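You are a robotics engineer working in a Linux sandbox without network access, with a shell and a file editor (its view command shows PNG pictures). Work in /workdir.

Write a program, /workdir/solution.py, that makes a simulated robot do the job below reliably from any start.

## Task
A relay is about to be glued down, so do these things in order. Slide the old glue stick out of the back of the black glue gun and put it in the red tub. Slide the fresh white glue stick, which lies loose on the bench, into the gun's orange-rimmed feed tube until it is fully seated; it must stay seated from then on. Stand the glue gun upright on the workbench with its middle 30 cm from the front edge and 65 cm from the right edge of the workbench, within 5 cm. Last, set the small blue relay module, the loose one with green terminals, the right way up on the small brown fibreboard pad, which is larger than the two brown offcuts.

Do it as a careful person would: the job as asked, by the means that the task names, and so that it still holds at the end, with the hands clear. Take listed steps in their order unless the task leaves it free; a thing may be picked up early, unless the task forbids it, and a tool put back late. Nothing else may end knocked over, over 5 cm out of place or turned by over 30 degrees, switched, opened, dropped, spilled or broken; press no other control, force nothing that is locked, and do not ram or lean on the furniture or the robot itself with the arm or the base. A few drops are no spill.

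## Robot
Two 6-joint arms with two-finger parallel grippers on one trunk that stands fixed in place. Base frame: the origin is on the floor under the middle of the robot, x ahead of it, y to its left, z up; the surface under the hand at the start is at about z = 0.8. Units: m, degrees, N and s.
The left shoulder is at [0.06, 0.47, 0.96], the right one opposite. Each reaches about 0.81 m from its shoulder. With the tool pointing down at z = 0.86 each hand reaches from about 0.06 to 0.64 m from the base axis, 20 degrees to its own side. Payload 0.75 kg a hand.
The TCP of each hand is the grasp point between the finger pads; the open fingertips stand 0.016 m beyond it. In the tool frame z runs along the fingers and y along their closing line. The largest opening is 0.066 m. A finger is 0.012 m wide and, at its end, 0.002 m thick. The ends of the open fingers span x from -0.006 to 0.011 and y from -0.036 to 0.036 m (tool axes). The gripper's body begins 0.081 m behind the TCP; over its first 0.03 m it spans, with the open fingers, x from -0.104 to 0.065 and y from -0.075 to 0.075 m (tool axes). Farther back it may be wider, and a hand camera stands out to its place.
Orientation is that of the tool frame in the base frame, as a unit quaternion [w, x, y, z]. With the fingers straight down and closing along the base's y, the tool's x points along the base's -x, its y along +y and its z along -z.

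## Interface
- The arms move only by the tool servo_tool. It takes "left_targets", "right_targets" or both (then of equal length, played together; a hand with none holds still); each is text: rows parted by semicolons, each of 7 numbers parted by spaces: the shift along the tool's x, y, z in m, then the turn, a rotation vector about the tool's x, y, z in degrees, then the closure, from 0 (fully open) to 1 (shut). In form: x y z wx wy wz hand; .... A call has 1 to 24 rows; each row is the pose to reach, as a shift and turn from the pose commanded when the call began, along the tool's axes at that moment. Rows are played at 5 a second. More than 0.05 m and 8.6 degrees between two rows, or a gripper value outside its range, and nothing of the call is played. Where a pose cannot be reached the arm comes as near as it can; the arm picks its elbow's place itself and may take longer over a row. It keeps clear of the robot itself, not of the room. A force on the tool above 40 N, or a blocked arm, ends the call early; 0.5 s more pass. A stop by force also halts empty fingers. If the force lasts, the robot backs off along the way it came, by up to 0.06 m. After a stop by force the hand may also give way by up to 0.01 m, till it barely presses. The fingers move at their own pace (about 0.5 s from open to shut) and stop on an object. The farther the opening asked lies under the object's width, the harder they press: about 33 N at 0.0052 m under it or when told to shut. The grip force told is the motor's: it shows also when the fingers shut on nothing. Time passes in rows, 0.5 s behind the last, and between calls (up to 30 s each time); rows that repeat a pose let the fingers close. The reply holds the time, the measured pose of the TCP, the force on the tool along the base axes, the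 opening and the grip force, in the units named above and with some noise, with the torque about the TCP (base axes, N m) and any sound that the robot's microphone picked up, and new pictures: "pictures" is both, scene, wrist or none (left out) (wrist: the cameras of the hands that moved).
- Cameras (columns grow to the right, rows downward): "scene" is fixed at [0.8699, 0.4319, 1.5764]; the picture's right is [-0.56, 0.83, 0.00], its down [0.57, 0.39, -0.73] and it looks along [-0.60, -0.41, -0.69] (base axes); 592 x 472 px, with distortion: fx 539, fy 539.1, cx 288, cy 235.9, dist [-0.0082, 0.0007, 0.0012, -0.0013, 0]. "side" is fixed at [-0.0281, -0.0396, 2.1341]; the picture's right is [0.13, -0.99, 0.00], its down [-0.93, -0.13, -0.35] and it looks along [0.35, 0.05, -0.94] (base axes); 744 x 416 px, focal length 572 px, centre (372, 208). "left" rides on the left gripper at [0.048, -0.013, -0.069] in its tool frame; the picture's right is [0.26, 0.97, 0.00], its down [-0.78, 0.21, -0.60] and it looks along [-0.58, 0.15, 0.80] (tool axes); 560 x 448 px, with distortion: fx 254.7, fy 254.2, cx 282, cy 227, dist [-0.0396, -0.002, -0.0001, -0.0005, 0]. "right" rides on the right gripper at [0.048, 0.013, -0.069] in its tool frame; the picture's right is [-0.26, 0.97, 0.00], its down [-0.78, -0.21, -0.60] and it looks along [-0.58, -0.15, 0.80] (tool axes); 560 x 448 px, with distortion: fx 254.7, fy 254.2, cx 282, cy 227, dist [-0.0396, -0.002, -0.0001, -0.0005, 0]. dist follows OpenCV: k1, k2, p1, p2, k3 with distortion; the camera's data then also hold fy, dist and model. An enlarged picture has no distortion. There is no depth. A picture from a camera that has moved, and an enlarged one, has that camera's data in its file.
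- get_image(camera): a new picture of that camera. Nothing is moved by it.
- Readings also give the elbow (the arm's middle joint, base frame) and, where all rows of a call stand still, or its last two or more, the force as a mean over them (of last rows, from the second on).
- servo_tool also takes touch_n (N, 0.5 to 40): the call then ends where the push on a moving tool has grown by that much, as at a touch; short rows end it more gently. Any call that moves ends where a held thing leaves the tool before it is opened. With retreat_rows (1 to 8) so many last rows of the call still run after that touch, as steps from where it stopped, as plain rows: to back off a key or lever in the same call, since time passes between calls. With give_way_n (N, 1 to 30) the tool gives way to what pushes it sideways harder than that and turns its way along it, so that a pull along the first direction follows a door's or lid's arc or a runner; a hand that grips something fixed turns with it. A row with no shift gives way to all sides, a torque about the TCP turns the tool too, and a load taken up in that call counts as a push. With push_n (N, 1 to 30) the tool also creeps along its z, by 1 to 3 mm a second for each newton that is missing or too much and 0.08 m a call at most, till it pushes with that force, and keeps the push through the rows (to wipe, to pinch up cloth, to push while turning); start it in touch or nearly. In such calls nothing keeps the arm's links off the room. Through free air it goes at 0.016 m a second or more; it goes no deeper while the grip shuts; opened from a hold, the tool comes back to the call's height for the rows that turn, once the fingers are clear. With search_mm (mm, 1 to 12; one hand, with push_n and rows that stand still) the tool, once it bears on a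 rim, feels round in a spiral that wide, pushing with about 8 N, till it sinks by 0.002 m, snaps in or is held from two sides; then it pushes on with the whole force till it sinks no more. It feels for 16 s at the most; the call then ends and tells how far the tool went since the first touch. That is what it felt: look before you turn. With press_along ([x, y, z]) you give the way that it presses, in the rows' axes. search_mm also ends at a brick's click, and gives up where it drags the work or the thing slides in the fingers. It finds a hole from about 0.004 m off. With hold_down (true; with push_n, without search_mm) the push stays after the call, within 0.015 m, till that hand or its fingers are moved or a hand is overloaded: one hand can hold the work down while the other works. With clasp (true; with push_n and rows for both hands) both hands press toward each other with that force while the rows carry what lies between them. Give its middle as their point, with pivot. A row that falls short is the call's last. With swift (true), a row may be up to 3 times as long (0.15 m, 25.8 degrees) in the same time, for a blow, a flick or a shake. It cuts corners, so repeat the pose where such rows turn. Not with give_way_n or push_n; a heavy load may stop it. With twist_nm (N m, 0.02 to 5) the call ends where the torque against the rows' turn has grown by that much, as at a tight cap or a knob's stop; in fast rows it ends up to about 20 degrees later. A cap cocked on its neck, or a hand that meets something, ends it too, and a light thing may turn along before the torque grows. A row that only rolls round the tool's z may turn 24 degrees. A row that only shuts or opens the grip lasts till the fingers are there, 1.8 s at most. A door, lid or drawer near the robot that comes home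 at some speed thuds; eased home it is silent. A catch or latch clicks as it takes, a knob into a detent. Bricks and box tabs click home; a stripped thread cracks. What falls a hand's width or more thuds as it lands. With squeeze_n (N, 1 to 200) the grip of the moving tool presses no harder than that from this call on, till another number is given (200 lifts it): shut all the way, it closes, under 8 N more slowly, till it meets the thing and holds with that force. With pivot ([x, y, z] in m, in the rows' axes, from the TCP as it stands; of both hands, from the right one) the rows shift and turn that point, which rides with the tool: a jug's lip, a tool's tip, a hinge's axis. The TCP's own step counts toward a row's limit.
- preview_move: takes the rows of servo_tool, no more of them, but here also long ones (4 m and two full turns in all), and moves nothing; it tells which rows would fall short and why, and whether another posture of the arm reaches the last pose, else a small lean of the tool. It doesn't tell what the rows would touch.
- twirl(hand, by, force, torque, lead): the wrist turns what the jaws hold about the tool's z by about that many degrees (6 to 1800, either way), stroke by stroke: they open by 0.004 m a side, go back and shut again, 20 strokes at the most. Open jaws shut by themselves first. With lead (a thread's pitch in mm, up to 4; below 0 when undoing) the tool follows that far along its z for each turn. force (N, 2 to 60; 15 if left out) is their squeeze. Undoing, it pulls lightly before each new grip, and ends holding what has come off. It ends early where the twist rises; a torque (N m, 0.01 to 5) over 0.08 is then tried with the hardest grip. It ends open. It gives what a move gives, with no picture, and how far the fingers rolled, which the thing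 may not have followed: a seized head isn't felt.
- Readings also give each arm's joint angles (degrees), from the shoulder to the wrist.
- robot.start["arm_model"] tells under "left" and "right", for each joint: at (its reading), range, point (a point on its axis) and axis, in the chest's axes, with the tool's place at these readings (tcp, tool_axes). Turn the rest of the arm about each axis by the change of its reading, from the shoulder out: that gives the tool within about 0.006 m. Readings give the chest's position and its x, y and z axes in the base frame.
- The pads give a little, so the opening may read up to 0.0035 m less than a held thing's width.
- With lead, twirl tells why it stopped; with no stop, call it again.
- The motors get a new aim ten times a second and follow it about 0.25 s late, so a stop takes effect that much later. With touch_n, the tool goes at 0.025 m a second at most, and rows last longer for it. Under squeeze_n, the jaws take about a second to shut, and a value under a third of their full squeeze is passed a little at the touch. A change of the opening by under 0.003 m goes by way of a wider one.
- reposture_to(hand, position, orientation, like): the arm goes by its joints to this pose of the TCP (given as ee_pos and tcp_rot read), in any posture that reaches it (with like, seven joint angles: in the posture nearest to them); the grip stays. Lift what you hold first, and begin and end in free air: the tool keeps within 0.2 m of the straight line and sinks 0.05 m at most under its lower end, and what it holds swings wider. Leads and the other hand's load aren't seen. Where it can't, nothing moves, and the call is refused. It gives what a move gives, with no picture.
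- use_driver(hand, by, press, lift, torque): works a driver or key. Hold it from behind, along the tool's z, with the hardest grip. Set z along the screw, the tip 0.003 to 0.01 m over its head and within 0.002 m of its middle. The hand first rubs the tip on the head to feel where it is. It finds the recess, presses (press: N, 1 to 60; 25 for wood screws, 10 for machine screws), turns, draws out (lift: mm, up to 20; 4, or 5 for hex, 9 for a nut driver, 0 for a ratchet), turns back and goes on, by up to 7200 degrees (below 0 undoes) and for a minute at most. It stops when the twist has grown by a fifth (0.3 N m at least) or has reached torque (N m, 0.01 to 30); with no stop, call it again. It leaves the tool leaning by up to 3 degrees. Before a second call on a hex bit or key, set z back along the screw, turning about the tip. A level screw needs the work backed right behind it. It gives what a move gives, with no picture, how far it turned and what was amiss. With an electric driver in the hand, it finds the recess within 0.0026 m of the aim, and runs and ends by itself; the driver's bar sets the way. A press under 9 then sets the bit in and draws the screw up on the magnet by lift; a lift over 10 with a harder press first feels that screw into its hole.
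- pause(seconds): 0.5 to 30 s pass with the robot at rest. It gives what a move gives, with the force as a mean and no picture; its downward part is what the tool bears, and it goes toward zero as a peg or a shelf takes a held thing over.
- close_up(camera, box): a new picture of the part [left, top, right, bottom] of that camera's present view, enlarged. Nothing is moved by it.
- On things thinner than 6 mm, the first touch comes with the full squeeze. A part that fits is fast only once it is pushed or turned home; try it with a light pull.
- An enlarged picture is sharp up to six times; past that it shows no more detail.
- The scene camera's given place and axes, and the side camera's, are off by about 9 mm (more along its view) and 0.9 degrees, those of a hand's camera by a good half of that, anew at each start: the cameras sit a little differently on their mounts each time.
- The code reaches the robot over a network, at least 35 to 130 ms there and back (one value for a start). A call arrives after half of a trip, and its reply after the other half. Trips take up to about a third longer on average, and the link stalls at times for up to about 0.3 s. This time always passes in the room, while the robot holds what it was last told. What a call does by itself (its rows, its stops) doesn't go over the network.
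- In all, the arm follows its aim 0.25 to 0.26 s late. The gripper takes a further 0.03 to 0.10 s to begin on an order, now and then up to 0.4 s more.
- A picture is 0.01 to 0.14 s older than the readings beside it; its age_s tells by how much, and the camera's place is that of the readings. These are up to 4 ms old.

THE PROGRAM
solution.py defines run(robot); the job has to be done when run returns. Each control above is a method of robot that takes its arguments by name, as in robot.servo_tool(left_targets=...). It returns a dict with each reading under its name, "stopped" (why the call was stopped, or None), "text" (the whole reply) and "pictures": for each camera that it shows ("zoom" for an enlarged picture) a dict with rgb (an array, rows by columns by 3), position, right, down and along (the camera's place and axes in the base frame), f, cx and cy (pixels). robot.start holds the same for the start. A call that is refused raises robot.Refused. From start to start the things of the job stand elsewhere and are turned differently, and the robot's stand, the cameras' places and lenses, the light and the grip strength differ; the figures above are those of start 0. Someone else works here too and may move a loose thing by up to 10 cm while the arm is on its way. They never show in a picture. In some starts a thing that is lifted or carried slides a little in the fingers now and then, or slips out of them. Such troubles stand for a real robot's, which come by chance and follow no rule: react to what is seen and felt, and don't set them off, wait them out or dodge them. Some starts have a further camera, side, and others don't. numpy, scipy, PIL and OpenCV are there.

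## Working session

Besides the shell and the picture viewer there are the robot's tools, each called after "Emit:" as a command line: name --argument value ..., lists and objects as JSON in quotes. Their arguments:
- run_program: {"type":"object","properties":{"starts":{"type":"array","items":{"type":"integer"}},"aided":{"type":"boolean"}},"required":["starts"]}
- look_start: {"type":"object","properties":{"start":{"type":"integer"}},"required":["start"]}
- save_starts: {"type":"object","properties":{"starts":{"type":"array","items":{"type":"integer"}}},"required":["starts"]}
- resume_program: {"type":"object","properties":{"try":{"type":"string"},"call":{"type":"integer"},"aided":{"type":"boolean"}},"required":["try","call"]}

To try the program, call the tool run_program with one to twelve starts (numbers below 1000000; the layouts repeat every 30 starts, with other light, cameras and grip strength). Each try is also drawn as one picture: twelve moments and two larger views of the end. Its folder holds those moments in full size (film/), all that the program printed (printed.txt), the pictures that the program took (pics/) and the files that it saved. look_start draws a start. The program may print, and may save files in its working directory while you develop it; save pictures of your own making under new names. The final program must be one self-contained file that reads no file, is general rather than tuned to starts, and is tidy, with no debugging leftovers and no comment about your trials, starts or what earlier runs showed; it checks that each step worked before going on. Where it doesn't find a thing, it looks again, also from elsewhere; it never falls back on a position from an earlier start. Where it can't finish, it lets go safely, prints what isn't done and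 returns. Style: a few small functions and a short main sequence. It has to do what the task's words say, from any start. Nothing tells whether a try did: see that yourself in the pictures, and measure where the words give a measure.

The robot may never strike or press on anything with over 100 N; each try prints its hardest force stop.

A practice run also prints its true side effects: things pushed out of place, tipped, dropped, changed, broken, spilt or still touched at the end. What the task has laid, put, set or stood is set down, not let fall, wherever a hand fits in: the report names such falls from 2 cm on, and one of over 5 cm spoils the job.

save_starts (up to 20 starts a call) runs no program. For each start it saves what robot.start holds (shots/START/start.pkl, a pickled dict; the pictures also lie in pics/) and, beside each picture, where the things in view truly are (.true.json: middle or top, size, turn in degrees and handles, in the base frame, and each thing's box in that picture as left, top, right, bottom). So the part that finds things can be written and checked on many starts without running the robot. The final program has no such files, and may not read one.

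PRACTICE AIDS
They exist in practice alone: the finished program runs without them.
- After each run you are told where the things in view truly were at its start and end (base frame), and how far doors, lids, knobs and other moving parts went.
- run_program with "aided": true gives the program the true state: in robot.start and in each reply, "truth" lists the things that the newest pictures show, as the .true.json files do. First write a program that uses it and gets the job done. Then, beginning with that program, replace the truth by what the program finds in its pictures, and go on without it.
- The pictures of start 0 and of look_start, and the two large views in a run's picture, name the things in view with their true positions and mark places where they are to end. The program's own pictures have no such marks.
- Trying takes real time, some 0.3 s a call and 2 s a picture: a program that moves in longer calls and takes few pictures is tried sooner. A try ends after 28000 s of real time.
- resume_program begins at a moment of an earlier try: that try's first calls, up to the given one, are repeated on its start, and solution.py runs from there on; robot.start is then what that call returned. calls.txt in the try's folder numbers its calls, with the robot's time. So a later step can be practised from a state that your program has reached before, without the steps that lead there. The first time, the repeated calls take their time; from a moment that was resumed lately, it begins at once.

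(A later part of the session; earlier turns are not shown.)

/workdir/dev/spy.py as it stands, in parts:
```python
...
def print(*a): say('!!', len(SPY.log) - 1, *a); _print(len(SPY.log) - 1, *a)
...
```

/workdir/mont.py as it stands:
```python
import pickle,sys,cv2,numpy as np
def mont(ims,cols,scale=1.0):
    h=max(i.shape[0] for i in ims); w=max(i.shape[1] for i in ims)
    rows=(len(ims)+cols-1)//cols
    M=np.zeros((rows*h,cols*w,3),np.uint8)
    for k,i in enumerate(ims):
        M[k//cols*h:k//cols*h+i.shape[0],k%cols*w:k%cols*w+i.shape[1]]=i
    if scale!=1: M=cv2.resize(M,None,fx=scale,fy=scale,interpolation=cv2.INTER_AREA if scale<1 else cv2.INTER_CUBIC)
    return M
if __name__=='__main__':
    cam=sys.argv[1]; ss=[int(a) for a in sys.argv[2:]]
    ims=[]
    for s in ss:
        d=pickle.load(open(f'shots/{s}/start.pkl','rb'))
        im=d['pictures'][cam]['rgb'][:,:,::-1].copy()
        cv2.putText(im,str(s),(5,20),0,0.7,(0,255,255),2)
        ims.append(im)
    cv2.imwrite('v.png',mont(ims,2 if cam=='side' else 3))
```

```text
truly, at the start (base frame, m): hot glue stick middle [0.621, 0.146, 0.904], turned 113.0 degrees; spent cell tub middle [0.368, -0.117, 0.82], turned -42.0 degrees; hot glue stick middle [0.485, 0.079, 0.804], turned -168.0 degrees; glue gun feed tube top [0.608, 0.175, 0.866], turned -96.0 degrees; glue gun middle [0.619, 0.151, 0.86], turned 113.0 degrees; workbench middle [0.67, 0.26, 0.4], turned -90.0 degrees; relay module middle [0.29, 0.044, 0.808], turned 115.0 degrees; fibreboard mounting pad middle [0.39, 0.312, 0.803], turned 0.0 degrees; fan test button middle [0.538, 0.298, 0.825], slid to -0.0 (shut 0.0, open 0.002); test button middle [0.566, -0.189, 0.823], slid to -0.0 (shut 0.0, open 0.002); cell tester middle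 [0.579, -0.16, 0.815], turned -90.0 degrees; cap middle [0.365, -0.45, 0.929], turned -90.0 degrees; speed dial middle [0.538, 0.355, 0.829], turned to 0.0 degrees (shut 0.0, open 240.0); glue gun trigger middle [0.618, 0.152, 0.839], turned to -0.0 degrees (shut 0.0, open 16.0); tester bay spring middle [0.605, -0.192, 0.822], slid to -0.0016 (shut -0.002, open 0.001); red motor wire middle [0.608, 0.293, 0.838]
truly, at the end (base frame, m): hot glue stick middle [0.381, -0.116, 0.806], turned -76.0 degrees; spent cell tub middle [0.368, -0.117, 0.82], turned -42.0 degrees; hot glue stick middle [0.518, 0.024, 0.903], turned 176.0 degrees; glue gun feed tube top [0.486, 0.026, 0.864], turned -33.0 degrees; glue gun middle [0.513, 0.024, 0.858], turned 176.0 degrees; workbench middle [0.67, 0.26, 0.4], turned -90.0 degrees; relay module middle [0.389, 0.315, 0.814], turned 121.0 degrees; fibreboard mounting pad middle [0.39, 0.312, 0.803], turned 0.0 degrees; cap middle [0.365, -0.45, 0.929], turned -90.0 degrees; bottle of rinse water middle [0.365, -0.45, 0.868], turned -90.0 degrees; lab beaker middle [0.38, -0.555, 0.847], turned -90.0 degrees; flux cleaning toothbrush middle [0.275, -0.5, 0.808], turned -82.0 degrees; load switch middle [0.538, 0.45, 0.824], turned to -12.0 degrees (shut -12.0, open 12.0); charge switch middle [0.538, 0.405, 0.824], turned to -12.0 degrees (shut -12.0, open 12.0); speed dial middle [0.538, 0.355, 0.829], turned to 0.0 degrees (shut 0.0, open 240.0); fibreboard offcut middle [0.53, 0.6, 0.801], turned -20.0 degrees
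truly, parts that move: fan test button slides from 0 (shut) to 2 (open) mm: -0 at the start, -0 to -0 on the way, -0 at the end; test button slides from 0 (shut) to 2 (open) mm: -0 at the start, -0 to -0 on the way, -0 at the end; speed dial turns from 0 (shut) to 240 (open) degrees: 0 at the start, 0 to 0 on the way, 0 at the end; glue gun trigger turns from 0 (shut) to 16 (open) degrees: -0 at the start, -0 to -0 on the way, -0 at the end; tester bay spring slides from -2 (shut) to 1 (open) mm: -1.6 at the start, -1.6 to -1.6 on the way, -1.6 at the end; load switch turns from -12 (shut) to 12 (open) degrees: -12 at the start, -12 to -12 on the way, -12 at the end; charge switch turns from -12 (shut) to 12 (open) degrees: -12 at the start, -12 to -12 on the way, -12 at the end; centre holder bay spring slides from -2 (shut) to 1 (open) mm: -0.1 at the start, -0.1 to -0.1 on the way, -0.1 at the end

start 321197: the program ran to its end; ended at 703 s after 400 calls; force stops 0; side effects: none; picture: runs/051_start321197/film.png
truly, at the start (base frame, m): hot glue stick middle [0.621, 0.046, 0.904], turned 113.0 degrees; spent cell tub middle [0.38, -0.307, 0.82], turned -98.0 degrees; hot glue stick middle [0.426, 0.017, 0.804], turned -88.0 degrees; glue gun feed tube top [0.608, 0.075, 0.866], turned -96.0 degrees; glue gun middle [0.619, 0.051, 0.86], turned 113.0 degrees; workbench middle [0.67, 0.16, 0.4], turned -90.0 degrees; relay module middle [0.424, -0.145, 0.808], turned -129.0 degrees; fibreboard mounting pad middle [0.442, 0.214, 0.803], turned -91.0 degrees; fan test button middle [0.538, 0.198, 0.825], slid to -0.0 (shut 0.0, open 0.002); speed dial middle [0.538, 0.255, 0.829], turned to 0.0 degrees (shut 0.0, open 240.0); charge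 switch middle [0.538, 0.305, 0.824], turned to -12.0 degrees (shut -12.0, open 12.0); red motor wire middle [0.607, 0.193, 0.838]; battery board middle [0.59, 0.235, 0.822], turned -90.0 degrees; load switch middle [0.538, 0.35, 0.824], turned to -12.0 degrees (shut -12.0, open 12.0); glue gun trigger middle [0.618, 0.052, 0.839], turned to -0.0 degrees (shut 0.0, open 16.0); black battery wire middle [0.626, 0.197, 0.831]
truly, at the end (base frame, m): hot glue stick middle [0.38, -0.308, 0.806], turned 51.0 degrees; spent cell tub middle [0.381, -0.306, 0.82], turned -98.0 degrees; hot glue stick middle [0.517, -0.081, 0.903], turned -4.0 degrees; glue gun feed tube top [0.486, -0.079, 0.864], turned -33.0 degrees; glue gun middle [0.512, -0.081, 0.858], turned 176.0 degrees; workbench middle [0.67, 0.16, 0.4], turned -90.0 degrees; relay module middle [0.444, 0.213, 0.814], turned -61.0 degrees; fibreboard mounting pad middle [0.442, 0.214, 0.803], turned -91.0 degrees; cap middle [0.365, -0.55, 0.929], turned -90.0 degrees; bottle of rinse water middle [0.365, -0.55, 0.868], turned -90.0 degrees; flux cleaning toothbrush middle [0.275, -0.6, 0.808], turned -82.0 degrees; lab beaker middle [0.38, -0.655, 0.847], turned -90.0 degrees; fibreboard offcut middle [0.53, 0.5, 0.801], turned -20.0 degrees; load switch middle [0.538, 0.35, 0.824], turned to -12.0 degrees (shut -12.0, open 12.0); charge switch middle [0.538, 0.305, 0.824], turned to -12.0 degrees (shut -12.0, open 12.0); speed dial middle [0.538, 0.255, 0.829], turned to 0.0 degrees (shut 0.0, open 240.0)
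truly, parts that move: fan test button slides from 0 (shut) to 2 (open) mm: -0 at the start, -0 to -0 on the way, -0 at the end; speed dial turns from 0 (shut) to 240 (open) degrees: 0 at the start, 0 to 0 on the way, 0 at the end; charge switch turns from -12 (shut) to 12 (open) degrees: -12 at the start, -12 to -12 on the way, -12 at the end; load switch turns from -12 (shut) to 12 (open) degrees: -12 at the start, -12 to -12 on the way, -12 at the end; glue gun trigger turns from 0 (shut) to 16 (open) degrees: -0 at the start, -0 to -0 on the way, -0 at the end; test button slides from 0 (shut) to 2 (open) mm: -0 at the start, -0 to -0 on the way, -0 at the end; front holder bay spring slides from -2 (shut) to 1 (open) mm: -0.1 at the start, -0.1 to -0.1 on the way, -0.1 at the end; back holder bay spring slides from -2 (shut) to 1 (open) mm: -0.1 at the start, -0.1 to -0.1 on the way, -0.1 at the end

start 655062: the program ran to its end; ended at 612 s after 345 calls; force stops 0; side effects: none; picture: runs/051_start655062/film.png
truly, at the start (base frame, m): hot glue stick middle [0.621, 0.096, 0.904], turned 113.0 degrees; spent cell tub middle [0.369, -0.212, 0.82], turned 32.0 degrees; hot glue stick middle [0.318, 0.0, 0.804], turned 173.0 degrees; glue gun feed tube top [0.608, 0.125, 0.866], turned -96.0 degrees; glue gun middle [0.619, 0.101, 0.86], turned 113.0 degrees; workbench middle [0.67, 0.21, 0.4], turned -90.0 degrees; relay module middle [0.312, 0.068, 0.808], turned 43.0 degrees; fibreboard mounting pad middle [0.352, 0.266, 0.803], turned 30.0 degrees; fan test button middle [0.538, 0.248, 0.825], slid to -0.0 (shut 0.0, open 0.002); speed dial middle [0.538, 0.305, 0.829], turned to 0.0 degrees (shut 0.0, open 240.0); charge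 switch middle [0.538, 0.355, 0.824], turned to -12.0 degrees (shut -12.0, open 12.0); load switch middle [0.538, 0.4, 0.824], turned to -12.0 degrees (shut -12.0, open 12.0); red motor wire middle [0.607, 0.243, 0.838]; battery board middle [0.59, 0.285, 0.822], turned -90.0 degrees; black battery wire middle [0.626, 0.247, 0.831]; black current sensor link wire middle [0.612, 0.24, 0.81]
truly, at the end (base frame, m): hot glue stick middle [0.365, -0.208, 0.806], turned -116.0 degrees; spent cell tub middle [0.37, -0.214, 0.82], turned 32.0 degrees; hot glue stick middle [0.515, -0.026, 0.903], turned 5.0 degrees; glue gun feed tube top [0.483, -0.028, 0.864], turned -24.0 degrees; glue gun middle [0.51, -0.026, 0.858], turned -176.0 degrees; workbench middle [0.67, 0.21, 0.4], turned -90.0 degrees; relay module middle [0.357, 0.265, 0.814], turned -60.0 degrees; fibreboard mounting pad middle [0.352, 0.266, 0.803], turned 30.0 degrees; cap middle [0.365, -0.5, 0.929], turned -90.0 degrees; bottle of rinse water middle [0.365, -0.5, 0.868], turned -90.0 degrees; flux cleaning toothbrush middle [0.275, -0.55, 0.808], turned -82.0 degrees; lab beaker middle [0.38, -0.605, 0.847], turned -90.0 degrees; load switch middle [0.538, 0.4, 0.824], turned to -12.0 degrees (shut -12.0, open 12.0); charge switch middle [0.538, 0.355, 0.824], turned to -12.0 degrees (shut -12.0, open 12.0); fibreboard offcut middle [0.53, 0.55, 0.801], turned -20.0 degrees; speed dial middle [0.538, 0.305, 0.829], turned to 0.0 degrees (shut 0.0, open 240.0)
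truly, parts that move: fan test button slides from 0 (shut) to 2 (open) mm: -0 at the start, -0 to -0 on the way, -0 at the end; speed dial turns from 0 (shut) to 240 (open) degrees: 0 at the start, 0 to 0 on the way, 0 at the end; charge switch turns from -12 (shut) to 12 (open) degrees: -12 at the start, -12 to -12 on the way, -12 at the end; load switch turns from -12 (shut) to 12 (open) degrees: -12 at the start, -12 to -12 on the way, -12 at the end; test button slides from 0 (shut) to 2 (open) mm: -0 at the start, -0 to -0 on the way, -0 at the end; tester bay spring slides from -2 (shut) to 1 (open) mm: -1.6 at the start, -1.6 to -1.6 on the way, -1.6 at the end; glue gun trigger turns from 0 (shut) to 16 (open) degrees: -0 at the start, -0 to -0 on the way, -0 at the end; back holder bay spring slides from -2 (shut) to 1 (open) mm: -0.1 at the start, -0.1 to -0.1 on the way, -0.1 at the end

start 707874: the program ran to its end; ended at 636 s after 379 calls; force stops 0; side effects: none; picture: runs/051_start707874/film.png
truly, at the start (base frame, m): hot glue stick middle [0.621, 0.146, 0.904], turned 113.0 degrees; spent cell tub middle [0.416, -0.23, 0.82], turned 56.0 degrees; hot glue stick middle [0.428, -0.005, 0.804], turned 1.0 degrees; glue gun feed tube top [0.608, 0.175, 0.866], turned -96.0 degrees; glue gun middle [0.619, 0.151, 0.86], turned 113.0 degrees; workbench middle [0.67, 0.26, 0.4], turned -90.0 degrees; relay module middle [0.337, -0.117, 0.808], turned -148.0 degrees; fibreboard mounting pad middle [0.386, 0.232, 0.803], turned -79.0 degrees; fan test button middle [0.538, 0.298, 0.825], slid to -0.0 (shut 0.0, open 0.002); speed dial middle [0.538, 0.355, 0.829], turned to 0.0 degrees (shut 0.0, open 240.0); red motor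 wire middle [0.607, 0.293, 0.838]; glue gun trigger middle [0.618, 0.152, 0.839], turned to -0.0 degrees (shut 0.0, open 16.0); charge switch middle [0.538, 0.405, 0.824], turned to -12.0 degrees (shut -12.0, open 12.0); battery board middle [0.59, 0.335, 0.822], turned -90.0 degrees; black battery wire middle [0.626, 0.298, 0.831]; lithium cell with the torn sleeve middle [0.626, 0.226, 0.814], turned 92.0 degrees
truly, at the end (base frame, m): hot glue stick middle [0.417, -0.229, 0.806], turned 89.0 degrees; spent cell tub middle [0.416, -0.23, 0.82], turned 56.0 degrees; hot glue stick middle [0.517, 0.018, 0.903], turned 178.0 degrees; glue gun feed tube top [0.486, 0.019, 0.864], turned -31.0 degrees; glue gun middle [0.512, 0.018, 0.858], turned 178.0 degrees; workbench middle [0.67, 0.26, 0.4], turned -90.0 degrees; relay module middle [0.386, 0.235, 0.814], turned -34.0 degrees; fibreboard mounting pad middle [0.386, 0.232, 0.803], turned -79.0 degrees; cap middle [0.365, -0.45, 0.929], turned -90.0 degrees; bottle of rinse water middle [0.365, -0.45, 0.868], turned -90.0 degrees; lab beaker middle [0.38, -0.555, 0.847], turned -90.0 degrees; flux cleaning toothbrush middle [0.275, -0.5, 0.808], turned -82.0 degrees; load switch middle [0.538, 0.45, 0.824], turned to -12.0 degrees (shut -12.0, open 12.0); charge switch middle [0.538, 0.405, 0.824], turned to -12.0 degrees (shut -12.0, open 12.0); speed dial middle [0.538, 0.355, 0.829], turned to 0.0 degrees (shut 0.0, open 240.0); fan test button middle [0.538, 0.298, 0.825], slid to -0.0 (shut 0.0, open 0.002)
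truly, parts that move: fan test button slides from 0 (shut) to 2 (open) mm: -0 at the start, -0 to -0 on the way, -0 at the end; speed dial turns from 0 (shut) to 240 (open) degrees: 0 at the start, 0 to 0 on the way, 0 at the end; glue gun trigger turns from 0 (shut) to 16 (open) degrees: -0 at the start, -0 to -0 on the way, -0 at the end; charge switch turns from -12 (shut) to 12 (open) degrees: -12 at the start, -12 to -12 on the way, -12 at the end; load switch turns from -12 (shut) to 12 (open) degrees: -12 at the start, -12 to -12 on the way, -12 at the end; test button slides from 0 (shut) to 2 (open) mm: -0 at the start, -0 to -0 on the way, -0 at the end; tester bay spring slides from -2 (shut) to 1 (open) mm: -1.6 at the start, -1.6 to -1.6 on the way, -1.6 at the end; centre holder bay spring slides from -2 (shut) to 1 (open) mm: -0.1 at the start, -0.1 to -0.1 on the way, -0.1 at the end

start 463169: the program ran to its end; ended at 586 s after 344 calls; force stops 0; side effects: none; picture: runs/051_start463169/film.png
truly, at the start (base frame, m): hot glue stick middle [0.621, 0.096, 0.904], turned 113.0 degrees; spent cell tub middle [0.278, -0.198, 0.82], turned -76.0 degrees; hot glue stick middle [0.413, -0.096, 0.804], turned 82.0 degrees; glue gun feed tube top [0.608, 0.125, 0.866], turned -96.0 degrees; glue gun middle [0.619, 0.101, 0.86], turned 113.0 degrees; workbench middle [0.67, 0.21, 0.4], turned -90.0 degrees; relay module middle [0.255, 0.036, 0.808], turned 101.0 degrees; fibreboard mounting pad middle [0.282, 0.129, 0.803], turned -97.0 degrees; fan test button middle [0.538, 0.248, 0.825], slid to -0.0 (shut 0.0, open 0.002); speed dial middle [0.538, 0.305, 0.829], turned to 0.0 degrees (shut 0.0, open 240.0); test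 button middle [0.566, -0.239, 0.823], slid to -0.0 (shut 0.0, open 0.002); cap middle [0.365, -0.5, 0.929], turned -90.0 degrees; glue gun trigger middle [0.618, 0.102, 0.839], turned to -0.0 degrees (shut 0.0, open 16.0); cell tester middle [0.579, -0.21, 0.815], turned -90.0 degrees; red motor wire middle [0.607, 0.243, 0.838]
truly, at the end (base frame, m): hot glue stick middle [0.276, -0.205, 0.806], turned -42.0 degrees; spent cell tub middle [0.278, -0.198, 0.82], turned -76.0 degrees; hot glue stick middle [0.518, -0.028, 0.903], turned -180.0 degrees; glue gun feed tube top [0.486, -0.029, 0.864], turned -27.0 degrees; glue gun middle [0.513, -0.029, 0.858], turned -179.0 degrees; workbench middle [0.67, 0.21, 0.4], turned -90.0 degrees; relay module middle [0.283, 0.129, 0.814], turned 82.0 degrees; fibreboard mounting pad middle [0.282, 0.129, 0.803], turned -97.0 degrees; cap middle [0.365, -0.5, 0.929], turned -90.0 degrees; bottle of rinse water middle [0.365, -0.5, 0.868], turned -90.0 degrees; flux cleaning toothbrush middle [0.275, -0.55, 0.808], turned -82.0 degrees; lab beaker middle [0.38, -0.605, 0.847], turned -90.0 degrees; load switch middle [0.538, 0.4, 0.824], turned to -12.0 degrees (shut -12.0, open 12.0); charge switch middle [0.538, 0.355, 0.824], turned to -12.0 degrees (shut -12.0, open 12.0); fibreboard offcut middle [0.53, 0.55, 0.801], turned -20.0 degrees; speed dial middle [0.538, 0.305, 0.829], turned to 0.0 degrees (shut 0.0, open 240.0)
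truly, parts that move: fan test button slides from 0 (shut) to 2 (open) mm: -0 at the start, -0 to -0 on the way, -0 at the end; speed dial turns from 0 (shut) to 240 (open) degrees: 0 at the start, 0 to 0 on the way, 0 at the end; test button slides from 0 (shut) to 2 (open) mm: -0 at the start, -0 to -0 on the way, -0 at the end; glue gun trigger turns from 0 (shut) to 16 (open) degrees: -0 at the start, -0 to -0 on the way, -0 at the end; load switch turns from -12 (shut) to 12 (open) degrees: -12 at the start, -12 to -12 on the way, -12 at the end; charge switch turns from -12 (shut) to 12 (open) degrees: -12 at the start, -12 to -12 on the way, -12 at the end; back holder bay spring slides from -2 (shut) to 1 (open) mm: -0.1 at the start, -0.1 to -0.1 on the way, -0.1 at the end; tester bay spring slides from -2 (shut) to 1 (open) mm: -1.6 at the start, -1.6 to -1.6 on the way, -1.6 at the end
```

```bash
cd /workdir && ls runs/051_start608311/film; cat fm.py; python - <<'E'
import glob,cv2,os
from mont import mont
ims=[]
for r in sorted(glob.glob('runs/051_*')):
    fs=sorted(glob.glob(r+'/film/11_*.png'))
    im=cv2.imread(fs[0]); cv2.putText(im,r[14:],(5,24),0,0.8,(0,255,255),2); ims.append(im)
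cv2.imwrite('v.png',mont(ims,4,0.8))
E
```

```text
00_0s.png
01_29s.png
02_87s.png
03_114s.png
04_143s.png
05_178s.png
06_235s.png
07_297s.png
08_373s.png
09_464s.png
10_609s.png
11_720s.png
import cv2,glob,numpy as np,sys
a=sys.argv[1].split(':'); fs=sorted(glob.glob(f'runs/{int(a[0]):03d}_start{a[1]}/film/*.png'))
ims=[]
for f in fs:
    im=cv2.imread(f); h,w=im.shape[:2]
    c=im[int(h*0.25):,int(w*0.11):int(w*0.75)]
    c=cv2.resize(c,None,fx=440/c.shape[1],fy=440/c.shape[1],interpolation=cv2.INTER_CUBIC); cv2.putText(c,f.split('/')[-1][:-4],(5,20),0,0.7,(0,0,255),2); ims.append(c)
cv2.imwrite('v.png',np.vstack([np.hstack(ims[i:i+4]) for i in (0,4,8)]))
```

View /workdir/v.png

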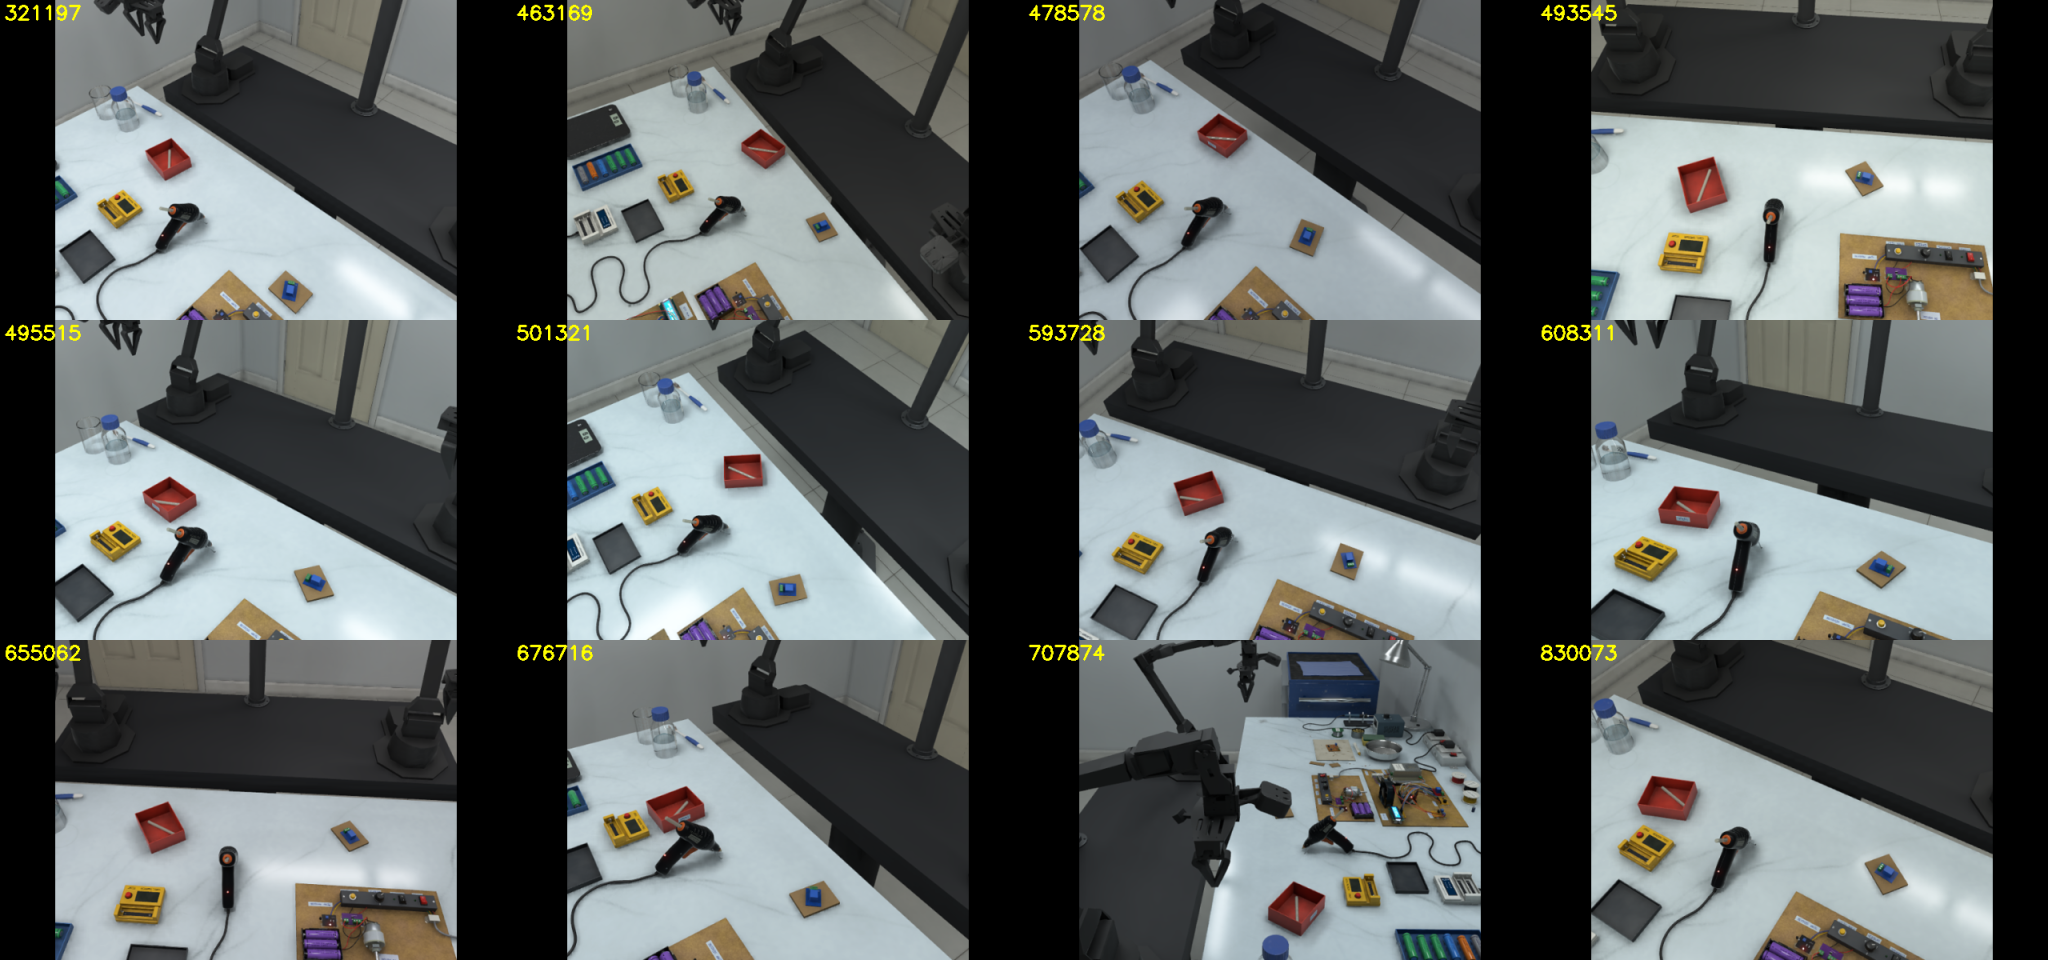

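```bash
cd /workdir && python - <<'E'
import random,glob,os
used={int(r.split('start')[1]) for r in glob.glob('runs/*_start*') if r.split('start')[1].isdigit()}|{int(os.path.basename(s)) for s in glob.glob('shots/*') if os.path.basename(s).isdigit()}
done={int(r.split('start')[1])%30 for r in glob.glob('runs/051_*')}
random.seed(515)
out=[]
for l in range(30):
    if l in done: continue
    while True:
        n=random.randrange(10000,33000)*30+l
        if n not in used: break
    out.append(n)
random.shuffle(out); print(out[:9],out[9:])
E
cmp solution.py final_v5.py
```

```text
[625435, 344776, 310119, 323804, 461880, 532492, 794503, 393518, 464509] [569771, 755510, 874257, 431197, 765056, 756970, 569222, 694973, 577804]
```

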